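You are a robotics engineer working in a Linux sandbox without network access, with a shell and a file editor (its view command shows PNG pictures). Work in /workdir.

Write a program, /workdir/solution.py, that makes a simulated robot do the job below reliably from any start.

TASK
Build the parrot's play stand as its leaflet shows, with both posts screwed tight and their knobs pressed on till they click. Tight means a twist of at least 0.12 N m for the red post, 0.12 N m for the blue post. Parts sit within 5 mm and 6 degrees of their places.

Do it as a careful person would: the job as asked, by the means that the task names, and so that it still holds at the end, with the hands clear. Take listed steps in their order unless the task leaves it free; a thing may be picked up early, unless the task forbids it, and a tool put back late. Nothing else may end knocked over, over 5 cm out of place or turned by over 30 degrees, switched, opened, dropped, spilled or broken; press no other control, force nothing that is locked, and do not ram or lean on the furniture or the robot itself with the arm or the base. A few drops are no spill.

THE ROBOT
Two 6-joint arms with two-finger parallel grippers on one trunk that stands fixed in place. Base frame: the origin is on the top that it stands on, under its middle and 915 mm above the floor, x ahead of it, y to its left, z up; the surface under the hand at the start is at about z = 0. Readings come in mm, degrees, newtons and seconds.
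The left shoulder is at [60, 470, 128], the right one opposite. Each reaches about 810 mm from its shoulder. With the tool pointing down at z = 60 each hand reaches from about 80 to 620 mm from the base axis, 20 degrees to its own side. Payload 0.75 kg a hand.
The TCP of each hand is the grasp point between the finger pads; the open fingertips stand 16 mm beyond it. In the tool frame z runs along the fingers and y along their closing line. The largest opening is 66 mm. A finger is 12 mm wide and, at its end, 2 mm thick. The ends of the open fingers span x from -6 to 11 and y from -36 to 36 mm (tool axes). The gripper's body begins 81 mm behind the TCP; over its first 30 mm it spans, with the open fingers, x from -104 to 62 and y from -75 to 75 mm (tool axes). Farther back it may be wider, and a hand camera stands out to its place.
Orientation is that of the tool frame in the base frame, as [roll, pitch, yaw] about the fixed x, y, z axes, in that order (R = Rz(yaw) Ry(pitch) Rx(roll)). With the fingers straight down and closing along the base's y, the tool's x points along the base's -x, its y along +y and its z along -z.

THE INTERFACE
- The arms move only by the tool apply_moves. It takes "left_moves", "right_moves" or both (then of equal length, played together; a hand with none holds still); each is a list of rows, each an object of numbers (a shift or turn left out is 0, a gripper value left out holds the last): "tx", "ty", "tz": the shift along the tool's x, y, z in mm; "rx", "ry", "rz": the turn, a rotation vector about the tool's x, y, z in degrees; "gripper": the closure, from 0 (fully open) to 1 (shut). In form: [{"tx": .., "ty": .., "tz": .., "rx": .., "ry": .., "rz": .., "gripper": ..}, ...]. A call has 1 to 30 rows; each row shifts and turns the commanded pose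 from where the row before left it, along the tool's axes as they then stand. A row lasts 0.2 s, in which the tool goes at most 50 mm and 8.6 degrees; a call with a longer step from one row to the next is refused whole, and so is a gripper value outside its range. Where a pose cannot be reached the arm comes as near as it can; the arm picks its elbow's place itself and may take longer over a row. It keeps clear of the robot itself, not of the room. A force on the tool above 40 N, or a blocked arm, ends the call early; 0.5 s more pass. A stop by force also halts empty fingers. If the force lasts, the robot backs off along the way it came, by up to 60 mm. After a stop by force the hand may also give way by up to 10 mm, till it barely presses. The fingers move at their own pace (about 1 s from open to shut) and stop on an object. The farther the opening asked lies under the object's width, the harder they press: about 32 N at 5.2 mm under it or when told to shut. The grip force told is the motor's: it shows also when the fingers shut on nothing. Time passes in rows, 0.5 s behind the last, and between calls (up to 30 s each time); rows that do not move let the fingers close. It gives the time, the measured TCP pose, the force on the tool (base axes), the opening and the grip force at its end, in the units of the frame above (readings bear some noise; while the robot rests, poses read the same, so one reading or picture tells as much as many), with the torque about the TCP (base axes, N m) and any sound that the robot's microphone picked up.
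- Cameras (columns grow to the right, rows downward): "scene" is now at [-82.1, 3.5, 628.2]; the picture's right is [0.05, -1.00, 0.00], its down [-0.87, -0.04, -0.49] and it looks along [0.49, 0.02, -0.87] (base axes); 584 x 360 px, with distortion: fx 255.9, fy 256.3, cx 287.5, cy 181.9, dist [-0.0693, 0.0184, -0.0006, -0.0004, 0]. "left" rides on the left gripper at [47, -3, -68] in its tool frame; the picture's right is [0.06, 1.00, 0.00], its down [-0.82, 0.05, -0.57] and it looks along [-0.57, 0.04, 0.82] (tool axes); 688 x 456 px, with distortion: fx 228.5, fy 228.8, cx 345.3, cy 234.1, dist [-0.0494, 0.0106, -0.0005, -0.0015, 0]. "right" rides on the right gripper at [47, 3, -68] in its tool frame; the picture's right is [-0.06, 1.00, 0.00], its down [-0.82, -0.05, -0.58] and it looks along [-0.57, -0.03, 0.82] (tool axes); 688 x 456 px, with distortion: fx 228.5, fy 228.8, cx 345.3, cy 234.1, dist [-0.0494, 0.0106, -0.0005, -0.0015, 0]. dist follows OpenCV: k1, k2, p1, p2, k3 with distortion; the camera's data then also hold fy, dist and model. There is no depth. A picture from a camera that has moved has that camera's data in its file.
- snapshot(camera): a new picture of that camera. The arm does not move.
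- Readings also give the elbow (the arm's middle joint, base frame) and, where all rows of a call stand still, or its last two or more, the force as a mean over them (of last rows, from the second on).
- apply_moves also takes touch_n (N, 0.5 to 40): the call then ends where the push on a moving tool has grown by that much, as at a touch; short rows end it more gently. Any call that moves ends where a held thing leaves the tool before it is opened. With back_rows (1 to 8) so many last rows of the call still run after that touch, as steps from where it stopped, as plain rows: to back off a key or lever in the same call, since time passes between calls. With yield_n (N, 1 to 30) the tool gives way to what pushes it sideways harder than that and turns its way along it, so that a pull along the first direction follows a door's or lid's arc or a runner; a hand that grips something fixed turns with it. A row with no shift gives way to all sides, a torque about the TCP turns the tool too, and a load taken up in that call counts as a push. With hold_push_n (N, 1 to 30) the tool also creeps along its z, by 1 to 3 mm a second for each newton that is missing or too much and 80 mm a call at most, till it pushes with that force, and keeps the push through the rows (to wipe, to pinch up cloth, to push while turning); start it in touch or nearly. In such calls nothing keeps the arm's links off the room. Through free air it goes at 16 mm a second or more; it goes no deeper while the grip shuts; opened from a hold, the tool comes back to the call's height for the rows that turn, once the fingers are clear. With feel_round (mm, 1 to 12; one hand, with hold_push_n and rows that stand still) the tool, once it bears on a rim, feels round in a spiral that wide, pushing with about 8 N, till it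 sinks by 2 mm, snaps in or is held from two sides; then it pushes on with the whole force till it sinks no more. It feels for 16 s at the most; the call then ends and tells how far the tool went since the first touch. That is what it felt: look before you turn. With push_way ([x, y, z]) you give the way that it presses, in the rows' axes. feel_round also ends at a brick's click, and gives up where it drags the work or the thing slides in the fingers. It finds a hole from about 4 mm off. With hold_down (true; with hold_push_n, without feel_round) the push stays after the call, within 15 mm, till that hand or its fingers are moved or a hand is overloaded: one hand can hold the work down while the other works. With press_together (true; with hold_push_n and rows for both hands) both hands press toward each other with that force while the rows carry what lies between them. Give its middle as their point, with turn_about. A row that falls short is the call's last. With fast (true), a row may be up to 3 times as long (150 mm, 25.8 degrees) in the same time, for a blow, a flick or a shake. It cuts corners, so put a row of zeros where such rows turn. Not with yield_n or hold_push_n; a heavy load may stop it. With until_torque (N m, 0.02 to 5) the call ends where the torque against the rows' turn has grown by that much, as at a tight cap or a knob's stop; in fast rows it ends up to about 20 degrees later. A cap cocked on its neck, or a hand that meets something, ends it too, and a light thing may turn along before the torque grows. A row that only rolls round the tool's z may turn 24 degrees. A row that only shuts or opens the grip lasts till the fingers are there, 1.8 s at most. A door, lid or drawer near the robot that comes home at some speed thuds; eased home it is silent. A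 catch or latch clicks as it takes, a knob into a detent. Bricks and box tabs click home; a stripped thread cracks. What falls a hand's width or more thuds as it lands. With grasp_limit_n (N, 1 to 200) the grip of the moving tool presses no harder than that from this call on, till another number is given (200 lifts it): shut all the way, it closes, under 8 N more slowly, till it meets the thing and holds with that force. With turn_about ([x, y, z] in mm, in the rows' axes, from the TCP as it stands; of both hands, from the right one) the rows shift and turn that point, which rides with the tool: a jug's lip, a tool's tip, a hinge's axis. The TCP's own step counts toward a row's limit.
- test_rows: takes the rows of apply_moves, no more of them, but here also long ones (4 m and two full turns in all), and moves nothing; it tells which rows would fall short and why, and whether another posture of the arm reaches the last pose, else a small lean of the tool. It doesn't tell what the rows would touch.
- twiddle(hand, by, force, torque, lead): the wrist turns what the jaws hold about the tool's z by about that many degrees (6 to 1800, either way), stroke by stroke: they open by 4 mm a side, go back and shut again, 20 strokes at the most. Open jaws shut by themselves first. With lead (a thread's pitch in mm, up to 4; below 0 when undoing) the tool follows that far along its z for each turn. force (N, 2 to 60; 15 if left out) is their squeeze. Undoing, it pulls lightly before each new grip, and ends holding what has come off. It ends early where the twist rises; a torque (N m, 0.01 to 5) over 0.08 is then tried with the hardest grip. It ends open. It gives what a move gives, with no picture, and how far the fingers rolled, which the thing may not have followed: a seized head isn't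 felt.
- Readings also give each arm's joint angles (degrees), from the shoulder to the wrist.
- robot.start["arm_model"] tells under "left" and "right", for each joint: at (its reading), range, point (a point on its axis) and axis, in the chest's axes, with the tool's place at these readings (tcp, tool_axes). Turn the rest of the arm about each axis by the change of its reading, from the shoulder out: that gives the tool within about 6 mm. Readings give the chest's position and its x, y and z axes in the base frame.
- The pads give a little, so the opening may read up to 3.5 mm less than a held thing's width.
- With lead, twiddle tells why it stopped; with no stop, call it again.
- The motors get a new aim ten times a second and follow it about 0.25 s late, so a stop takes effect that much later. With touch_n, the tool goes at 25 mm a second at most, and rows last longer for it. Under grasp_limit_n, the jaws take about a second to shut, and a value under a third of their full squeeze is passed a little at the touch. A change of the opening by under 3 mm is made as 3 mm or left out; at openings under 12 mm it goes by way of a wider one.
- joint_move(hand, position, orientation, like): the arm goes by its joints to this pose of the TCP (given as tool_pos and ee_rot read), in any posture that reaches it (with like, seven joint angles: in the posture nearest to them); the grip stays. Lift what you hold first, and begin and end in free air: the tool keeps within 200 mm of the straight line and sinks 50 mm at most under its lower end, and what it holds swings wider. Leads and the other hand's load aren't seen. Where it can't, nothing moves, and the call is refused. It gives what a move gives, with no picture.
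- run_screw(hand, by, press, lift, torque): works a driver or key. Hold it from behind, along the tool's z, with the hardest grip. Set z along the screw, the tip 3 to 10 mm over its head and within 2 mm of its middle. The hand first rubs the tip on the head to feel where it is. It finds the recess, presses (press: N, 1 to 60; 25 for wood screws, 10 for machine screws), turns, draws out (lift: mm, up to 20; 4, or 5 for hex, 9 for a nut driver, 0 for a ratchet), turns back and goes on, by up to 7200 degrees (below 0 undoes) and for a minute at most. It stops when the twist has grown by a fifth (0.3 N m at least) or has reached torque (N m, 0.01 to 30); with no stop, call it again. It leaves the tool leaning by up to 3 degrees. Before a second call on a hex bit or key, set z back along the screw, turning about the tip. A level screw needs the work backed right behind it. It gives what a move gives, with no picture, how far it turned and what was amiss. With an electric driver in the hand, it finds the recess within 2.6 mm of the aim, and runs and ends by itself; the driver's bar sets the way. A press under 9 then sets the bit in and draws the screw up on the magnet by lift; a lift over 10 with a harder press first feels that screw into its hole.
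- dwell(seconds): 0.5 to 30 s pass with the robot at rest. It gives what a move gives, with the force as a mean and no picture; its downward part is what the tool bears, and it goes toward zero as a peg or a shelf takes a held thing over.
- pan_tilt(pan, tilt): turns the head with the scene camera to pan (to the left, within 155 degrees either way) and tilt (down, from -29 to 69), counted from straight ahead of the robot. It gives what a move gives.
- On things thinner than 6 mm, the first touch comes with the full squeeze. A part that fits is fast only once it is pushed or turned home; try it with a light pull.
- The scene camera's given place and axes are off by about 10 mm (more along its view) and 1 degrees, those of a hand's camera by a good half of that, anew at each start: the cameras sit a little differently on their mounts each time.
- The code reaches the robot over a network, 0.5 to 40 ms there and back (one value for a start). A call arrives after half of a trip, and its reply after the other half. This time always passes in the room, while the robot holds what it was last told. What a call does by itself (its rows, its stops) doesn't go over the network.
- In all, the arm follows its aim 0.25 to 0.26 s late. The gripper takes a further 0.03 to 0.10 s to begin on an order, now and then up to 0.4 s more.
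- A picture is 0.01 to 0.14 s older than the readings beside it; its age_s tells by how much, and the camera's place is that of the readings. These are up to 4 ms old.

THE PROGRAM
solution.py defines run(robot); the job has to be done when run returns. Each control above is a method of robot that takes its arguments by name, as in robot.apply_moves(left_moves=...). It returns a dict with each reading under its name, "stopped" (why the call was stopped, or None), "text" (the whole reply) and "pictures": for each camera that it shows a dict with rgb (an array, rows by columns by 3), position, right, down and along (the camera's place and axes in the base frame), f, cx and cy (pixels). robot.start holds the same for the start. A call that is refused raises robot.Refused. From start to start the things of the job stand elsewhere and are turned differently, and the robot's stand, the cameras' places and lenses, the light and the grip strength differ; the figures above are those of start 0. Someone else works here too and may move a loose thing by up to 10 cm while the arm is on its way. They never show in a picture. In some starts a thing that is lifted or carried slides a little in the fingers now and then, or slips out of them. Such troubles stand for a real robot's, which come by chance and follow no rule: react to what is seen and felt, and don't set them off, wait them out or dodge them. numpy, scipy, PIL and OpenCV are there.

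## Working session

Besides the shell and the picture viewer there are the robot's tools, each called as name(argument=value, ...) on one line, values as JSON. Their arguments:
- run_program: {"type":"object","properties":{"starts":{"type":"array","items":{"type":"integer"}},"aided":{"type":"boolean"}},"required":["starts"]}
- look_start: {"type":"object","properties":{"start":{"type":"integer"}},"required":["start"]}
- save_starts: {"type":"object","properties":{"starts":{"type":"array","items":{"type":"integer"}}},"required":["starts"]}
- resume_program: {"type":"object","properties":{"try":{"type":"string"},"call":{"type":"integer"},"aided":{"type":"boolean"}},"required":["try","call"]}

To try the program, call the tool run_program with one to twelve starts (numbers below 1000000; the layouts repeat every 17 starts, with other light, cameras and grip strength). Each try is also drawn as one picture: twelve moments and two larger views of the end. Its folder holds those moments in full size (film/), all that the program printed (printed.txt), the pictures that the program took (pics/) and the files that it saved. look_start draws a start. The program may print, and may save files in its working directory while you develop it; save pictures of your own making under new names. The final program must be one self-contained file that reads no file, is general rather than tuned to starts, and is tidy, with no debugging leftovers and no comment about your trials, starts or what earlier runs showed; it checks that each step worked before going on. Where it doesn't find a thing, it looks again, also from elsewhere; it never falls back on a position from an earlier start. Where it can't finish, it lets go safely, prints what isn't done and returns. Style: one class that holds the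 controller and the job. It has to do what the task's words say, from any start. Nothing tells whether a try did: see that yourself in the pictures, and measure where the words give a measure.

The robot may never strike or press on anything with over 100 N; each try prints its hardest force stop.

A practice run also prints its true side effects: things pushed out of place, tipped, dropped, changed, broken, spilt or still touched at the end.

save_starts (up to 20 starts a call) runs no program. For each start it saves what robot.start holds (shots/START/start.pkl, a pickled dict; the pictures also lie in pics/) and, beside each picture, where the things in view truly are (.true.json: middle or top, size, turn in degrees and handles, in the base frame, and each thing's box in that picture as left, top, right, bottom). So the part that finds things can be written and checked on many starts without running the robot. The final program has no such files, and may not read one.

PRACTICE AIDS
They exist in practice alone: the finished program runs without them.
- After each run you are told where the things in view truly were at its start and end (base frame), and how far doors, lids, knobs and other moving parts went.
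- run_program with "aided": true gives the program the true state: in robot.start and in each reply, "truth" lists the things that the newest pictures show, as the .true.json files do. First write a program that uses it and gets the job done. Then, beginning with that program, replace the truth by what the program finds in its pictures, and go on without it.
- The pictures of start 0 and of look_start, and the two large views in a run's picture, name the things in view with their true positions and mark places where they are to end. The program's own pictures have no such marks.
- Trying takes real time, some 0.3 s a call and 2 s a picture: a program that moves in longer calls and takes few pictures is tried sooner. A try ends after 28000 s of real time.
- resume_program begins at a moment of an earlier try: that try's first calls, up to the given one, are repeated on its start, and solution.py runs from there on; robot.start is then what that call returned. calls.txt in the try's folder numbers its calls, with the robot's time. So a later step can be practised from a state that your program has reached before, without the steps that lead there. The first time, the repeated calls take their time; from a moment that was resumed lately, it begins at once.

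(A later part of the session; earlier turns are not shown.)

```bash
cd /workdir; ls; wc -l src/*.py dev/*.py; cat solution.py
```

```text
dev
pics
runs
shots
solution.py
src
src_old
start0
   112 src/a_geometry.py
   174 src/b_shapes.py
   109 src/c_parts.py
   175 src/d_vision.py
    97 src/e_arm.py
   247 src/f_belief.py
   204 src/g_motion.py
    24 src/h_survey.py
    63 src/i_handling.py
     6 dev/build.py
  1205 dev/built.py
    15 dev/cam.py
    30 dev/core.py
    17 dev/core_old.py
    24 dev/crop.py
   104 dev/dims.py
    57 dev/fingerfit.py
    16 dev/g1.py
     6 dev/g2.py
    11 dev/g3.py
    17 dev/hist.py
    47 dev/hooks.py
    25 dev/kin.py
    10 dev/layout.py
    48 dev/lib.py
    14 dev/list.py
     6 dev/noise.py
    11 dev/p1.py
    10 dev/p2.py
    39 dev/rough.py
    11 dev/sheet.py
    17 dev/steps.py
    14 dev/steps2.py
    10 dev/steps3.py
    14 dev/t2.py
    30 dev/t3.py
    15 dev/t_search.py
  3034 total
import sys; sys.path.insert(0,'/workdir/dev')
from hooks import *
def run(robot):
    B=Dev(robot,'/workdir/runs/016_start1/cp/45.pkl')
    def job():
        post=B.things['red post'];hole=lambda h: B.where(B.base)@pose((-POST_X,POST_Y,BASE_TOP+h));w=B.w;a=w.arm;post.form=post_shape('red')
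        def st(tag,look=True):
            B.verbose=False
            if look: B.loosen(B.arms['right'].tool,PLAY);B.loosen(post,np.ones(6)*.7);B.look('right')
            r=B.reading
            B.report(tag,gap(hole(0),B.where(post))[:3],'tilt',B.where(post)[:2,2]*57.3,'tool',apply(inverse(hole(0)),B.where(a.tool)[:3,3]),'trail',joints_for('left',a.aim,a.q)-a.q,'F',r['left_contact_force'],r['left_torque'],r['left_opening'],r['stopped'])
        st('hover')
        B.glide(a,B.tool_for(a,post,hole(-12)@w.last),2.5,free=False);st('down')
        B.checkpoint('down')
        def roll(by,**o):
            n=int(abs(by)/23)+1;B.note(B.robot.apply_moves(left_moves=[dict(rz=by/n)]*n,**o));a.aim=a.aim@about(2,by)
        for k in range(5): roll(30);st('roll',k==4)
        assert gap(hole(0),B.where(post))[2]<-5;B.let_go(a,40);st('open')
        for k in range(3):
            roll(-300);B.grip(a,0,grasp_limit_n=8);st('shut')
            for j in range(4): roll(75);st('roll',False)
            B.grip(a,40);st('open')
        B.checkpoint('end')
    B.guarded(job)
```

```bash
cd /workdir; cat src/a_geometry.py src/b_shapes.py src/c_parts.py
```

```text
"""Builds the parrot's play stand with two arms, steered by the hand cameras.

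Lengths are in mm and angles in degrees.  A pose is a 4 x 4 matrix, in the robot's base frame unless said otherwise.
"""
from types import SimpleNamespace as Record

import cv2
import numpy as np
from scipy.linalg import block_diag
from scipy.spatial.transform import Rotation

X, Y, Z = np.eye(3)


# ---------------------------------------------------------------- poses (most of these also take stacks of them)

def length(v):
    return np.linalg.norm(v, axis=-1)


def unit(v):
    v = np.asarray(v, float)
    return v / np.maximum(length(v), 1e-9)[..., None]


def cross(a, b):
    return a[..., [1, 2, 0]] * b[..., [2, 0, 1]] - a[..., [2, 0, 1]] * b[..., [1, 2, 0]]


def turn(vector):
    """The rotation matrix of a rotation vector."""
    return cv2.Rodrigues(np.radians(np.asarray(vector, float)))[0]


def turn_of(matrix):
    """The rotation vector of a rotation matrix."""
    return Rotation.from_matrix(matrix[..., :3, :3]).as_rotvec(degrees=True)


def about(axis, angle):
    """The pose that turns about axis 0, 1 or 2."""
    angle = np.radians(angle)
    i, j = (axis + 1) % 3, (axis + 2) % 3
    t = np.zeros(np.shape(angle) + (4, 4))
    t[..., axis, axis] = t[..., 3, 3] = 1
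    t[..., i, i] = t[..., j, j] = np.cos(angle)
    t[..., j, i], t[..., i, j] = np.sin(angle), -np.sin(angle)
    return t


def pose(place=(0, 0, 0), axes=None):
    t = np.tile(np.eye(4), np.shape(place)[:-1] + (1, 1))
    t[..., :3, 3] = place
    if axes is not None:
        t[..., :3, :3] = axes
    return t


def flat(x, y, z, yaw=0.0):
    return pose((x, y, z)) @ about(2, yaw)


def inverse(t):
    back = np.swapaxes(t[..., :3, :3], -1, -2)
    return pose(-(back @ t[..., :3, 3:])[..., 0], back)


def apply(t, points):
    return np.asarray(points, float) @ np.swapaxes(t[..., :3, :3], -1, -2) + (t[..., None, :3, 3] if t.ndim > 2 else t[:3, 3])


def shifted(t, shift):
    return pose(shift) @ t


def nudged(t, step):
    """The pose shifted by step[:3] and turned about its own origin by step[3:], in the outer axes."""
    return pose(t[:3, 3] + step[:3], turn(step[3:6]) @ t[:3, :3])


def gap(a, b):
    """The step with which nudged() takes pose a to pose b."""
    return np.r_[b[:3, 3] - a[:3, 3], turn_of(b[:3, :3] @ a[:3, :3].T)]


def between(a, b, count):
    """So many evenly spaced poses after a, up to b."""
    step = gap(a, b)
    return np.array([nudged(a, step * (i + 1) / count) for i in range(count)])


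def yaw_of(t):
    return np.degrees(np.arctan2(t[1, 0], t[0, 0]))


def wrap(angle, period=360.0):
    return (angle + period / 2) % period - period / 2


def angle_between(a, b):
    return np.degrees(np.arccos(np.clip((unit(a) * unit(b)).sum(-1), -1, 1)))


def align(a, b):
    """The smallest rotation that takes direction a to direction b."""
    return turn(unit(np.cross(a, b)) * angle_between(a, b))


def twists(points, axes):
    """How turns of one degree about these axes shift and turn whatever lies at the origin: a column for each."""
    axes = np.radians(axes)
    return np.vstack([cross(np.broadcast_to(points, axes.shape), axes).T, axes.T])


# ---------------------------------------------------------------- shapes
# A shape lists what of a thing can be seen (edges, rods, a ball), the room it takes up (solids), and the paint to
# look for when searching for it (probes).  An edge is a set of points, each with its tangent and the normals of the
# two faces that meet there; a painted edge lies within one face.

HUES = ('wood', 'red', 'blue', 'green', 'yellow', 'orange', 'dark', 'steel', 'finger')
STEP = 3.0


def edge(points, tangents, first, second, hue, painted=False, step=STEP):
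    rows = np.zeros((len(points), 15))
    rows[:, 0:3], rows[:, 3:6], rows[:, 6:9], rows[:, 9:12] = points, tangents, first, second
    rows[:, 12:] = HUES.index(hue), step, painted
    return rows


def spread(a, b, step=STEP):
    a, b = np.asarray(a, float), np.asarray(b, float)
    count = max(2, round(length(b - a) / step))
    return a + np.outer((np.arange(count) + 1) / (count + 1), b - a)


def line(a, b, first, second, hue, painted=False, step=STEP):
    return edge(spread(a, b, step), unit(np.subtract(b, a)), first, second, hue, painted, step)


def spokes(count, axis=Z):
    """So many directions all round an axis."""
    u = unit(cross(axis, Y if abs(axis[1]) < 0.9 else X))
    angles = np.linspace(0, 2 * np.pi, count, endpoint=False)
    return np.outer(np.cos(angles), u) + np.outer(np.sin(angles), cross(axis, u))


def circle(centre, axis, radius, hue, painted=False, side=1, step=2.5, bevel=(0, 0)):
    """A rim whose flat face looks along axis; side is -1 where the thing lies outside the circle."""
    out = spokes(max(12, round(6.3 * radius / step)), axis)
    return edge(centre + radius * out, cross(axis, out), unit(axis + bevel[0] * side * out),
                unit(side * out + bevel[1] * axis), hue, painted, step)


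def outline(corners, normal, hue, painted=False, step=STEP):
    """The edges of a flat face whose corners run anticlockwise about its normal."""
    corners = np.asarray(corners, float)
    return np.vstack([line(a, b, normal, unit(cross(b - a, normal)), hue, painted, step)
                      for a, b in zip(corners, np.roll(corners, -1, 0))])


def prism(corners, rise, hue, step=STEP):
    """The edges of a face (corners anticlockwise about rise) that is drawn out by rise."""
    corners, up = np.asarray(corners, float), unit(rise)
    rows = [outline(corners + rise, up, hue, step=step), outline(corners[::-1], -up, hue, step=step)]
    for a, b, c in zip(np.roll(corners, 1, 0), corners, np.roll(corners, -1, 0)):
        if cross(b - a, c - b) @ up > 0:
            rows.append(line(b, b + rise, unit(cross(b - a, up)), unit(cross(c - b, up)), hue, step=step))
    return np.vstack(rows)


def rectangle(x0, x1, y0, y1, z):
    return [(x0, y0, z), (x1, y0, z), (x1, y1, z), (x0, y1, z)]


def rod(a, b, radius, hue):
    points = spread(a, b)
    rows = np.zeros((len(points), 9))
    rows[:, 0:3], rows[:, 3:6], rows[:, 6:] = points, unit(np.subtract(b, a)), (radius, HUES.index(hue), STEP)
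    return rows


def box(x0, x1, y0, y1, z0, z1, round_about=None):
    """A solid: a box, or the cylinder in it about the given axis (0, 1 or 2)."""
    low, high = np.array([x0, y0, z0], float), np.array([x1, y1, z1], float)
    return Record(middle=(low + high) / 2, half=(high - low) / 2, axis=round_about)


def drum(radius, z0, z1, x=0.0, y=0.0):
    return box(x - radius, x + radius, y - radius, y + radius, z0, z1, 2)


def lattice(xs, ys, zs):
    return np.stack(np.meshgrid(xs, ys, zs, indexing='ij'), -1).reshape(-1, 3).astype(float)


def beads(solid, most=8.0):
    """Spheres (x, y, z, radius) that fill a solid."""
    radius = min(most, solid.half.min())
    reach = solid.half - radius
    points = lattice(*[np.linspace(-r, r, int(np.ceil(2 * r / max(1.5 * radius, 9))) + 1) for r in reach])
    if solid.axis is not None:
        across = np.arange(3) != solid.axis
        points[:, across] /= np.maximum(length(points[:, across]) / max(reach[across][0], 1e-6), 1)[:, None]
    return np.c_[points + solid.middle, np.full(len(points), radius)]


def moved_spheres(t, spheres):
    centres = apply(t, spheres[:, :3])
    return np.concatenate([centres, np.broadcast_to(spheres[:, 3:], centres.shape[:-1] + (1,))], -1)


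def sphere_gaps(spheres, others):
    """The distance from each sphere to the nearest of the others."""
    squares = (spheres[..., :3] ** 2).sum(-1)[..., None] + (others[:, :3] ** 2).sum(-1) - 2 * spheres[..., :3] @ others[:, :3].T
    return (np.sqrt(np.maximum(squares, 0)) - spheres[..., 3:] - others[:, 3]).min(-1)


def shape(edges=(), rods=(), ball=None, solids=(), probes=(), period=0, rest=0.0):
    """period is the turn about z after which it looks the same (0: any), rest the height of its origin on a top."""
    corners = np.array([solid.middle + sign * solid.half for solid in solids for sign in (-1, 1)] or [np.zeros(3)])
    middle, half = (corners.max(0) + corners.min(0)) / 2, np.ptp(corners, axis=0) / 2
    return Record(edges=np.vstack([np.zeros((0, 15)), *edges]), rods=np.vstack([np.zeros((0, 9)), *rods]), ball=ball,
                  solids=solids, beads=np.vstack([np.zeros((0, 4)), *map(beads, solids)]), middle=middle, half=half,
                  radius=length(half) + 2, probes=probes, period=period, rest=rest)


def contour(form, eye):
    """The points of a shape that can show as an edge from eye: rows of point, tangent, outward way, hue, spacing."""
    e = form.edges
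    sight = unit(eye - e[:, 0:3])
    first, second = (sight * e[:, 6:9]).sum(1), (sight * e[:, 9:12]).sum(1)
    painted = e[:, 14] > 0
    out = np.where(painted[:, None], e[:, 9:12], e[:, 6:9] + e[:, 9:12])
    rows = [np.c_[e[:, 0:6], out, e[:, 12:14]][np.where(painted, first > 0.15, first * second < 0)]]
    r = form.rods
    across = eye - r[:, 0:3]
    across -= (across * r[:, 3:6]).sum(1, keepdims=True) * r[:, 3:6]
    cos = r[:, 6] / np.maximum(length(across), 1e-6)
    r, across, cos = r[cos < 0.9], unit(across[cos < 0.9]), cos[cos < 0.9, None]
    for sign in (1, -1):
        out = cos * across + sign * np.sqrt(1 - cos ** 2) * cross(r[:, 3:6], across)
        rows.append(np.c_[r[:, 0:3] + r[:, 6:7] * out, r[:, 3:6], out, r[:, 7:9]])
    if form.ball:
        middle, radius, hue = form.ball
        way = unit(eye - middle)
        cos = min(radius / length(eye - middle), 0.9)
        rim = circle(middle + radius * cos * way, way, radius * np.sqrt(1 - cos ** 2), hue, step=2.0)
        rows.append(np.c_[rim[:, 0:6], rim[:, 9:14]][rim[:, 2] > 1.0])
    return np.vstack(rows)


def hides(solid, eye, points, margins):
    """Which of the points lie behind the solid, grown by their margins, as seen from eye."""
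    start, way, half = eye - solid.middle, points - eye, np.maximum(solid.half + margins[:, None], 0.1)
    way = np.where(np.abs(way) < 1e-9, 1e-9, way)
    a, b = (-half - start) / way, (half - start) / way
    enter, leave = np.minimum(a, b), np.maximum(a, b)
    if solid.axis is not None:
        i, j = [k for k in range(3) if k != solid.axis]
        square = way[:, i] ** 2 + way[:, j] ** 2
        middle = -(start[i] * way[:, i] + start[j] * way[:, j]) / square
        chord = middle ** 2 - (start[i] ** 2 + start[j] ** 2 - half[:, i] ** 2) / square
        root = np.sqrt(np.maximum(chord, 0))
        enter[:, i], leave[:, i] = middle - root, np.where(chord > 0, middle + root, -1)
    enter, leave = enter.max(1), leave.min(1)
    return (enter < leave) & (enter < 1 - (2.0 + 2 * np.maximum(margins, 0)) / length(way)) & (leave > 0)


def behind_spheres(spheres, eye, points):
    """For each of the points, whether any sphere (x, y, z, radius) stands between it and eye."""
    centres = spheres[:, :3] - eye
    along = unit(points - eye) @ centres.T
    return (((centres ** 2).sum(1) - along ** 2 < spheres[:, 3] ** 2) & (along > 0)
            & (along < length(points - eye)[:, None])).any(1)


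def distance_to(solid, points):
    """The distance of the points from the solid, below zero inside it."""
    d = np.abs(points - solid.middle)
    if solid.axis is None:
        d = d - solid.half
    else:
        i, j = [k for k in range(3) if k != solid.axis]
        d = np.stack([np.hypot(d[..., i], d[..., j]) - solid.half[i], d[..., solid.axis] - solid.half[solid.axis]], -1)
    return length(np.maximum(d, 0)) + np.minimum(d.max(-1), 0)


# ---------------------------------------------------------------- the kit

TRAY_FLOOR, TRAY_RIM, BASE_TOP = 5.0, 13.0, 26.0
POST_X, POST_Y, STUD, SHOULDER, POST_LENGTH = 108.0, 72.0, 14.0, 174.0, 205.0
SLOT_X, SLOT_Y, SLOT_DEPTH = 45.0, -30.0, 15.0
CUP_X, CUP_Y = 100.0, -55.0
STAIRS = [(-52.5 + 35 * k, 50.0 + 28 * k) for k in range(4)]  # middle and top of each step of a ladder side
NOTCH_DEPTH, PEG = 12.0, 4.4
BOTH = (-1, 1)


def base_shape():
    edges = [prism(rectangle(-140, 140, -110, 110, 0), BASE_TOP * Z, 'wood', 5.0)]
    probes = [(lattice((-125, -65, -20, 20, 65, 125), (-98, -5, 25), [BASE_TOP]), 'wood', 1.0),
              (spokes(24) * [190, 160, 0] + BASE_TOP * Z, 'wood', -0.3)]
    for sign, hue in zip(BOTH, ('red', 'blue')):
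        disc = np.array([sign * POST_X, POST_Y, BASE_TOP])
        edges += [circle(disc, Z, 28.7, hue, True),
                  outline(rectangle(sign * SLOT_X - 4.35, sign * SLOT_X + 4.35, SLOT_Y - 70.4, SLOT_Y + 70.4, BASE_TOP),
                          Z, 'dark', True)]
        probes += [(disc + 21 * spokes(8), hue, 1.0), (disc + 37 * spokes(8), hue, -0.5)]
    return shape(edges, solids=[box(-140, 140, -110, 110, 0, BASE_TOP),
                                *[drum(29, BASE_TOP, BASE_TOP + 8.5, sign * CUP_X, CUP_Y) for sign in BOTH]],
                 probes=probes, period=360)


def post_shape(hue):
    """The origin is the tip of the threaded stud."""
    heights = np.linspace(35, 165, 6)
    return shape([circle(SHOULDER * Z, Z, 11, hue), circle(STUD * Z, -Z, 11, hue), circle(POST_LENGTH * Z, Z, 5, 'wood')],
                 [rod((STUD + 8) * Z, SHOULDER * Z, 11, hue), rod(SHOULDER * Z, (POST_LENGTH - 1) * Z, 5, 'wood')],
                 solids=[drum(3, 0, STUD), drum(11, STUD, SHOULDER), drum(5, SHOULDER, POST_LENGTH)],
                 probes=[(lattice((-4, 4), (-4, 4), heights), hue, 1.0), (lattice((-14, 14), (-14, 14), heights), hue, -0.4),
                         (lattice([0], [0], (0, 200)), hue, -0.3)], rest=3.0)


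def ring_shape(hue):
    edges = [circle(13.7 * Z, Z, 12, hue, side=-1)]
    for top, way in ((16, Z), (0, -Z)):
        edges += [circle(top * Z - 2.3 * way, way, 24, hue, bevel=(1, 0)), circle(top * Z, way, 21.7, hue, bevel=(0, 1))]
    return shape(edges, [rod(2 * Z, 14 * Z, 24, hue)], solids=[drum(6, 0.5, 15.5, *17.5 * way[:2]) for way in spokes(12)],
                 probes=[(18 * spokes(12) + 14 * Z, hue, 1.0), (35 * spokes(12) + 9 * Z, hue, -0.7)])


def knob_shape(hue):
    return shape(ball=(11.9 * Z, 15.7, hue), solids=[drum(14.5, 6.5, 17.5), drum(10.5, 0, 23.5)],
                 probes=[(9 * spokes(8) + 12 * Z, hue, 1.0), (25 * spokes(12) + 12 * Z, hue, -2.0)])


def perch_shape():
    ends = [(sign * POST_X - 12, sign * POST_X + 12) for sign in BOTH]
    along = np.linspace(-114, 114, 14)
    return shape([*[prism(rectangle(*end, -12, 12, 0), 18 * Z, 'wood') for end in ends],
                  *[circle(np.array([sign * POST_X, 0, 18]), Z, 5.5, 'dark', True, step=2) for sign in BOTH]],
                 [rod((-96, 0, 9), (96, 0, 9), 9, 'wood')],
                 solids=[box(-96, 96, -9, 9, 0, 18, 0), *[box(*end, -12, 12, 0, 18) for end in ends]],
                 probes=[(lattice(along, (-4, 4), [10]), 'wood', 1.0), (lattice(along, (-19, 19), [10]), 'wood', -1.0),
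                         (lattice((-130, 130), [0], [10]), 'wood', -0.3)], period=180)


def side_shape():
    """A ladder side stands across x, with its tall end toward +y."""
    corners, solids, inside, outside = [(-70, 0), (70, 0)], [], [], [(0, -80, 25), (0, 80, 25), (0, 80, 105)]
    for middle, top in STAIRS[::-1]:
        floor = top - NOTCH_DEPTH
        corners += [(middle + 17.5, top), (middle + 5.1, top), (middle + 5.1, floor), (middle - 5.1, floor),
                    (middle - 5.1, top), (middle - 17.5, top)]
        solids += [box(-4, 4, middle - 17.5, middle + 17.5, 0, floor), box(-4, 4, middle - 17.5, middle - 5.1, floor - 5, top),
                   box(-4, 4, middle + 5.1, middle + 17.5, floor - 5, top)]
        inside += [(0, middle + shift, height) for shift in (-11, 11) for height in (15, top - 5)]
        outside += [(0, middle - 5, top + 15), (-12, middle, 0), (12, middle, 0)]
    edges = prism([(-4, y, z) for y, z in corners], 8 * X, 'orange')
    return shape([edges[(edges[:, 2] > 12) | (np.abs(edges[:, 1]) > 45)]], solids=solids, period=360,
                 probes=[(np.array(inside, float), 'orange', 1.0), (np.array(outside, float), 'orange', -0.8)])


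def rung_shape():
    """The origin is the middle of the rung, which lies along x."""
    along = np.linspace(-35, 35, 6)
    return shape([circle(sign * end * X, sign * X, radius, 'wood', step=2) for sign in BOTH for end, radius in ((39, 7.5), (55, PEG))],
                 [rod(-39 * X, 39 * X, 7.5, 'wood'), *[rod(sign * 39 * X, sign * 55 * X, PEG, 'wood') for sign in BOTH]],
                 solids=[box(-39, 39, -7.5, 7.5, -7.5, 7.5, 0), box(-55, 55, -PEG, PEG, -PEG, PEG, 0)],
                 probes=[(lattice(along, (-3, 3), [0]), 'wood', 0.75), (lattice((-49, 49), [0], [0]), 'wood', 0.25),
                         (lattice(along, (-15, 15), [0]), 'wood', -1.0), (lattice((-64, 64), [0], [0]), 'wood', -0.5)],
                 period=180, rest=7.3)


def cup_shape():
    return shape([circle(35 * Z, Z, 27.5, 'steel', True)], solids=[drum(22, 0, 18), drum(26, 18, 34)],
                 probes=[(27.5 * way[None] + 35 * Z, 'rim %d' % (k % 12), 1 / 24) for k, way in enumerate(spokes(24))])


def finger_shape(opening):
    """The edges of the fingers that their own camera sees, in the tool's frame."""
    lines = (((7, 0, 16), (-2.4, 0, 15.9), (0, -1, 0.3)), ((-2.4, 0, 15.9), (-28.86, 7.25, -55), (-0.3, -1, 0)),
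             ((7.84, 2.43, 14), (15.29, 19.91, -25), (1, 1, 0)))
    return shape([line((a + opening / 2 * Y) * [1, sign, 1], (b + opening / 2 * Y) * [1, sign, 1], (0.3, 0, -1),
                       np.multiply(out, [1, sign, 1]), 'finger', True, 2.0) for a, b, out in lines for sign in BOTH])


def kit():
    """The shape of each thing by its name, in the order in which they are best searched for."""
    return {'base': base_shape(), 'red post': post_shape('red'), 'blue post': post_shape('blue'),
            'red knob': knob_shape('red'), 'blue knob': knob_shape('blue'),
            'yellow ring': ring_shape('yellow'), 'green ring': ring_shape('green'), 'perch': perch_shape(),
            **{f'side {k}': side_shape() for k in (1, 2)}, **{f'rung {k}': rung_shape() for k in (1, 2, 3, 4)},
            **{f'cup {k}': cup_shape() for k in (1, 2)}}
```

```bash
cd /workdir; cat src/d_vision.py src/e_arm.py
```

```text
# ---------------------------------------------------------------- pictures

# Hue angle (from, to) and saturation (from, to) of each paint in the plane of log(R/G) and log(G/B).
PAINTS = {'wood': (42, 88, 0.1, 0.66), 'red': (-16, 11, 0.45, 9), 'blue': (-142, -98, 0.3, 9),
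          'green': (112, 158, 0.28, 9), 'yellow': (69, 100, 0.47, 9), 'orange': (20, 54, 0.5, 9)}


def ramp(value, middle, width):
    return np.clip((value - middle) / width + 0.5, 0, 1)


def camera_pose(data):
    return pose(data['position'], Rotation.from_matrix(np.array([data['right'], data['down'], data['along']]).T).as_matrix())


def develop(data):
    """A picture with its lens, its camera's pose as read, and its colours set against the white."""
    rgb = np.asarray(data['rgb'], np.float32)
    soft = cv2.GaussianBlur(rgb, (0, 0), 0.7)
    log = np.log(soft + 10)
    a, b = log[..., 0] - log[..., 1], log[..., 1] - log[..., 2]
    pale = (soft.min(2) > 100) & (soft.max(2) < 252)
    white = np.zeros(2)
    for reach in (0.2, 0.12, 0.08):
        near = pale & (np.hypot(a - white[0], b - white[1]) < reach)
        if near.sum() > 1500:
            white = np.array([np.median(a[near]), np.median(b[near])])
    a, b = a - white[0], b - white[1]
    return Record(rgb=soft, light=log.mean(2), hue=np.degrees(np.arctan2(b, a)), strength=np.hypot(a, b),
                  focal=np.array([data['f'], data.get('fy', data['f'])]), centre=np.array([data['cx'], data['cy']]),
                  lens=np.array(data.get('dist', np.zeros(5)), float), size=np.array(rgb.shape[1::-1]),
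                  pose=camera_pose(data), free=np.ones(rgb.shape[:2], np.uint8), maps={})


def paint_map(picture, hue):
    """How much each pixel looks like that paint, from 0 to 1."""
    if hue not in picture.maps:
        a0, a1, s0, s1 = PAINTS[hue]
        picture.maps[hue] = (ramp(picture.hue, a0, 10) * ramp(picture.hue, a1, -10) * ramp(picture.strength, s0, 0.5 * s0)
                             * ramp(picture.strength, s1, -0.2) * ramp(picture.rgb.max(2), 45, 25)).astype(np.float32)
    return picture.maps[hue]


def project(picture, points):
    """The pixels of points in the camera's frame; what lies behind the camera comes out far off."""
    k1, k2, p1, p2, k3 = picture.lens
    depth = np.maximum(points[..., 2], 1e-3)
    x, y = np.clip(points[..., 0] / depth, -3, 3), np.clip(points[..., 1] / depth, -3, 3)
    r2 = x * x + y * y
    radial = 1 + np.minimum(r2, 4) * (k1 + np.minimum(r2, 4) * (k2 + np.minimum(r2, 4) * k3))
    return np.stack([x * radial + 2 * p1 * x * y + p2 * (r2 + 2 * x * x),
                     y * radial + p1 * (r2 + 2 * y * y) + 2 * p2 * x * y], -1) * picture.focal + picture.centre


def pixels_of(picture, points):
    return project(picture, apply(inverse(picture.pose), points))


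def sample(image, pixels):
    pixels = pixels.astype(np.float32)
    return cv2.remap(image, pixels[..., 0], pixels[..., 1], cv2.INTER_LINEAR, borderMode=cv2.BORDER_REPLICATE)


def in_view(picture, pixels, border=4):
    inside = ((pixels > border) & (pixels < picture.size - 1 - border)).all(-1)
    index = np.clip(np.rint(pixels), 0, picture.size - 1).astype(int)
    return inside & (picture.free[index[..., 1], index[..., 0]] > 0)


def blank_fingers(picture, mount, opening):
    """Marks the pixels that the camera's own fingers cover."""
    corners = np.array([(-38, 9.8, -80), (-2.4, 0, 16), (8, 0, 17), (8, 2.5, 15), (17, 23, -33), (20, 60, -37), (20, 120, -50)])
    covered = np.zeros_like(picture.free)
    for sign in BOTH:
        pixels = project(picture, apply(inverse(mount), (corners + opening / 2 * Y) * [1, sign, 1]))
        pixels = np.vstack([pixels, picture.centre + [sign * 900, 500], [pixels[0, 0], picture.centre[1] + 500]])
        cv2.fillPoly(covered, [np.rint(pixels).astype(np.int32)], 1)
    picture.free[cv2.dilate(covered, np.ones((7, 7))) > 0] = 0


def visible_marks(picture, scene, spheres):
    """The contour points of the things in scene, a list of (shape, pose), that nothing hides."""
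    eye = picture.pose[:3, 3]
    rows = []
    for owner, (form, place) in enumerate(scene):
        c = contour(form, apply(inverse(place), eye))
        rows.append(np.c_[apply(place, c[:, 0:3]), c[:, 3:6] @ place[:3, :3].T, c[:, 6:9] @ place[:3, :3].T, c[:, 9:],
                          np.full(len(c), owner)])
    rows = np.vstack(rows)
    rows = rows[((rows[:, :3] - eye) @ picture.pose[:3, 2] > 12) & in_view(picture, pixels_of(picture, rows[:, :3]))]
    hidden = behind_spheres(spheres, eye, rows[:, :3])
    for owner, (form, place) in enumerate(scene):
        middle = apply(place, form.middle) - eye
        near = np.flatnonzero(~hidden & (length(cross(unit(rows[:, :3] - eye), middle)) < form.radius))
        back = inverse(place)
        for solid in form.solids if len(near) else ():
            hidden[near] |= hides(solid, apply(back, eye), apply(back, rows[near, :3]), np.where(rows[near, 11] == owner, -0.7, 0.6))
    rows = rows[~hidden]
    points = rows[:, :3]
    pixels = pixels_of(picture, points)
    slopes = np.stack([(pixels_of(picture, points + 0.1 * axis) - pixels) / 0.1 for axis in (X, Y, Z)], 2)
    along, outward = (slopes @ rows[:, 3:6, None])[..., 0], (slopes @ rows[:, 6:9, None])[..., 0]
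    normals = unit(along)[:, ::-1] * [1, -1]
    normals *= np.sign((outward * normals).sum(1, keepdims=True))
    return Record(points=points, pixels=pixels, normals=normals, slopes=(normals[:, :, None] * slopes).sum(1),
                  hues=rows[:, 9].astype(int), owners=rows[:, 11].astype(int),
                  weights=np.minimum(length(along) * rows[:, 10] / 2.5, 1.0))


def find_edges(picture, marks, reaches):
    """Searches across each mark, as far as its reach, for its edge: the offset in pixels and whether there was one."""
    offsets = np.arange(-np.ceil(reaches.max()) - 3, np.ceil(reaches.max()) + 3.1, 0.5)
    grid = marks.pixels[:, None] + offsets[:, None] * marks.normals[:, None]
    along = marks.normals[:, None, ::-1] * [1, -1]
    colours = (sample(picture.rgb, grid) + sample(picture.rgb, grid + along) + sample(picture.rgb, grid - along)) / 3
    slope = np.zeros(grid.shape[:2])
    slope[:, 1:-1] = length(colours[:, 2:] - colours[:, :-2])
    fits = np.zeros(grid.shape[:2])
    for index in np.unique(marks.hues):
        rows, hue = marks.hues == index, HUES[index]
        values = sample(paint_map(picture, hue) if hue in PAINTS else picture.light, grid[rows])
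        inner, outer = np.roll(values, 4, 1), np.roll(values, -4, 1)
        if hue in PAINTS:
            fits[rows] = inner * (1 - 0.7 * outer) * np.minimum(slope[rows] / 14, 1) * ramp(slope[rows], 40, 200)
        elif hue == 'steel':
            fits[rows] = np.minimum(slope[rows] / 60, 1)
        else:
            fits[rows] = np.minimum((outer - inner) / (1.2 if hue == 'dark' else 1.0), 1)
    peak = (slope >= np.roll(slope, 1, 1)) & (slope > np.roll(slope, -1, 1)) & (np.abs(offsets) <= reaches[:, None])
    fits *= peak & (fits > 0.1) & in_view(picture, grid, 2)
    best = np.argmax(fits * np.exp(-(offsets / reaches[:, None]) ** 2), 1)
    rows = np.arange(len(best))
    found = fits[rows, best] > 0
    best = np.clip(best, 1, len(offsets) - 2)
    left, middle, right = slope[rows, best - 1], slope[rows, best], slope[rows, best + 1]
    fine = np.clip(0.5 * (left - right) / np.minimum(left - 2 * middle + right, -1e-6), -0.5, 0.5)
    return offsets[best] + 0.5 * fine, found


def top_view(picture, hue, xs, ys, height):
    """What shows at each spot of a level: a paint, or for 'rim k' an edge across the k-th of twelve directions."""
    pixels = pixels_of(picture, lattice(xs, ys, [height])).reshape(len(xs), len(ys), 2)
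    seen = in_view(picture, pixels)
    if hue in PAINTS:
        return sample(paint_map(picture, hue), pixels) * seen
    down, right = np.gradient(cv2.GaussianBlur(sample(picture.light, pixels), (0, 0), 0.6), xs[1] - xs[0])
    way = spokes(24)[int(hue.split()[1])]
    across, along = np.abs(down * way[0] + right * way[1]), np.abs(down * way[1] - right * way[0])
    return cv2.dilate(np.clip((across - 1.5 * along) / 0.04, 0, 1).astype(np.float32), np.ones((2, 2))) * seen


def likely_places(picture, form, floor, low, high, cell):
    """Where between the corners low and high a shape may stand on a floor: (score up to 1, pose), best first."""
    rim = int(max(np.abs(points[:, :2]).max() for points, _, _ in form.probes) * 1.5 / cell) + 1
    xs, ys = [np.arange(a - rim * cell, b + rim * cell, cell) for a, b in zip(low, high)]
    size = np.array([len(xs), len(ys)]) - 2 * rim
    best, best_yaw, views = np.full(size, -9.0), np.zeros(size), {}
    for yaw in np.arange(0, max(form.period, 1), 4.0):
        score = np.zeros(size, np.float32)
        for points, hue, weight in form.probes:
            for x, y, z in apply(flat(0, 0, floor + form.rest, yaw), points):
                if (hue, z) not in views:
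                    views[hue, z] = top_view(picture, hue, xs, ys, z).astype(np.float32)
                i, j = rim + round(x / cell), rim + round(y / cell)
                score += np.float32(weight / len(points)) * views[hue, z][i:i + size[0], j:j + size[1]]
        best_yaw[score > best] = yaw
        best = np.maximum(best, score)
    best = best / sum(max(weight, 0) for _, _, weight in form.probes)
    smooth = cv2.GaussianBlur(best, (0, 0), 0.8)
    span = 2 * int(15 / cell) + 1
    peaks = np.argwhere((smooth >= cv2.dilate(smooth, np.ones((span, span)))) & (best > 0.2))
    return sorted(((best[i, j], flat(xs[i + rim], ys[j + rim], floor + form.rest, best_yaw[i, j])) for i, j in peaks),
                  key=lambda found: -found[0])


# ---------------------------------------------------------------- the arms

HANDS = ('left', 'right')
SHOULDERS = {'left': np.array([60.0, 470.0, 128.0]), 'right': np.array([60.0, -470.0, 128.0])}
MIRROR = {'left': np.array([-1, 1, 1, -1, 1, -1]), 'right': np.ones(6)}
UPPER_ARM, ELBOW_BEND, FOREARM, HAND = 305.94, 11.31, 300.0, 200.0
JOINT_LOW, JOINT_HIGH = np.array([-120, -95, 30, -165, -98, -168]), np.array([120, 64, 168, 165, 122, 168])
DOWN = about(1, 180.0)
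OPEN = 66.0
LEVERS = np.array([8.0, 8.0, 6.5, 3.5, 4.0, 1.8])  # about how far each joint moves the gripper, per degree
# How far each joint trails its command: per N m that it bears, by friction, and by friction per N m.
TRAIL = np.array([[0, -0.155, -0.13, -0.3, -0.3, 0], [0.27, 0.15, 0.28, 0.12, 0.1, 0.24], [0, 0.07, 0.03, 0, 0, 0]]).T
TRAIL_SPREAD = np.array([[0, 0.03, 0.03, 0.15, 0.15, 0], [0.08, 0.1, 0.1, 0.04, 0.05, 0.08], [0, 0.01, 0.01, 0, 0, 0]]).T


def joints_of(reading, hand):
    return np.delete(np.array(reading[hand + '_joint angles'], float), 2) * MIRROR[hand]


def links(hand, q):
    """The tool's pose, and a point and the axis of each joint.  Joint angles are counted alike for both arms."""
    base = pose(SHOULDERS[hand]) @ about(2, q[..., 0])
    elbow = base @ about(1, q[..., 1] + ELBOW_BEND) @ pose(UPPER_ARM * Z) @ about(1, q[..., 2] - ELBOW_BEND)
    wrist = elbow @ pose(FOREARM * Z) @ about(2, q[..., 3])
    tool = wrist @ about(1, q[..., 4]) @ about(2, q[..., 5]) @ pose(HAND * Z)
    return (tool, np.stack([t[..., :3, 3] for t in (base, base, elbow, wrist, wrist, wrist)], -2),
            np.stack([t[..., :3, k] for t, k in zip((base, base, elbow, wrist, wrist, tool), (2, 1, 1, 2, 1, 2))], -2))


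def joints_for(hand, tool, near=np.zeros(6)):
    """The joint angles for a pose of the tool, with the forearm's roll nearest to that of near; NaN out of reach."""
    wrist = tool[..., :3, 3] - HAND * tool[..., :3, 2] - SHOULDERS[hand]
    out, up, span = length(wrist[..., :2]), wrist[..., 2], length(wrist)
    span = np.where((span > 60) & (span < UPPER_ARM + FOREARM), span, np.nan)
    upper = np.arctan2(out, up) - np.arccos((span ** 2 + UPPER_ARM ** 2 - FOREARM ** 2) / (2 * span * UPPER_ARM))
    fore = np.degrees(np.arctan2(out - UPPER_ARM * np.sin(upper), up - UPPER_ARM * np.cos(upper)))
    q1, q2 = np.degrees(np.arctan2(wrist[..., 1], wrist[..., 0])), np.degrees(upper) - ELBOW_BEND
    rest = about(1, -fore) @ about(2, -q1) @ tool
    q4, q5, q6 = np.degrees([np.arctan2(rest[..., 1, 2], rest[..., 0, 2]), np.arccos(np.clip(rest[..., 2, 2], -1, 1)),
                             np.arctan2(rest[..., 2, 1], -rest[..., 2, 0])])
    flip = np.abs(wrap(q4 - near[..., 3])) > 90
    return np.stack([q1, q2, fore - q2, wrap(q4 + 180 * flip), np.where(flip, -q5, q5), wrap(q6 + 180 * flip)], -1)


def leeway(q):
    """How far the nearest joint is from the end of its useful range."""
    return np.nan_to_num(np.minimum(q - JOINT_LOW, JOINT_HIGH - q).min(-1), nan=-99)


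def burdens(hand, q):
    """The torque of the arm's own weight on each joint, in N m."""
    tool, points, axes = links(hand, q)
    centres = np.array([points[1:3].mean(0), points[2:4].mean(0), apply(tool, (-10, 0, -120))])
    weights = np.array([[8, 7.5, 9]] * 2 + [[0, 7.5, 9]] + [[0, 0, 9]] * 3) / 1000
    return (cross(((centres - points[:, None]) * weights[..., None]).sum(1), -Z) * axes).sum(1)


# Spheres (x, y, z, radius) in the tool's frame: a shut finger, from its tip up, and the gripper's body.
FINGER = np.array([(2.7 + x * (11 - 0.34 * z - radius) + 0.03 * (z - 16), 1.2 - 0.1 * z + radius, z, radius)
                   for z, radius in ((14.3, 1.7), (8, 3), (0, 4.5), (-11, 6.5), (-25, 9), (-45, 12)) for x in BOTH]
                  + [(7 * x, 18, -68, 13) for x in BOTH])
GRIPPER = np.vstack([*[beads(solid, 17) for solid in (box(-19, 19, -80, 80, -106, -73), box(-42, 25, -20, 20, -138, -88),
                                                       box(-40, 40, -40, 40, -175, -130))],
                     [(53, 0, -84, 11), (48, 0, -76, 9), (36, 0, -88, 7)],
                     [(x, y, z, 15) for x, z in ((-94, -111), (-76, -120), (-56, -124)) for y in (-18, 0, 18)]])
TIPS, FINGERS, LIMBS = 12, 2 * len(FINGER), 16  # how many of an arm's spheres, counted from the front or the back


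def arm_spheres(hand, q, opening):
    """Spheres that fill the arm."""
    tool, points, _ = links(hand, q)
    fingers = ((FINGER + [0, opening / 2, 0, 0])[:, None] * [[1, 1, 1, 1], [1, -1, 1, 1]]).reshape(-1, 4)
    shares = np.linspace(0, 1, LIMBS // 2)[:, None]
    limbs = np.concatenate([points[..., k, None, :] * (1 - shares) + points[..., k + 1, None, :] * shares for k in (1, 2)], -2)
    return np.concatenate([moved_spheres(tool, np.vstack([fingers, GRIPPER])),
                           np.concatenate([limbs, np.full(limbs.shape[:-1] + (1,), 48.0)], -1)], -2)


# ---------------------------------------------------------------- ways to hold each part

ANY_YAW = about(2, np.arange(0, 360, 15.0))


def hold_at(point, lean=0.0, yaw=0.0, depth=0.0):
    """A tool pose whose pads close on the point, depth beyond the TCP; it leans with its camera's side down."""
    return pose(point) @ about(2, yaw) @ about(1, -lean) @ DOWN @ pose(-depth * Z)


def style(width, opening, turns, holds, back=35.0, lift=30.0):
    """holds are pairs of a tool pose and a cost; turns are those that leave the part as it was."""
    return Record(width=width, opening=opening, turns=turns, back=back, lift=lift,
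                  holds=np.array([hold for hold, _ in holds]), costs=np.array([cost for _, cost in holds]))


POST_BY_TOP = style(22, 50, ANY_YAW, [(hold_at((SHOULDER - depth) * Z), depth / 40) for depth in (12, 22, 32)], back=50)
```

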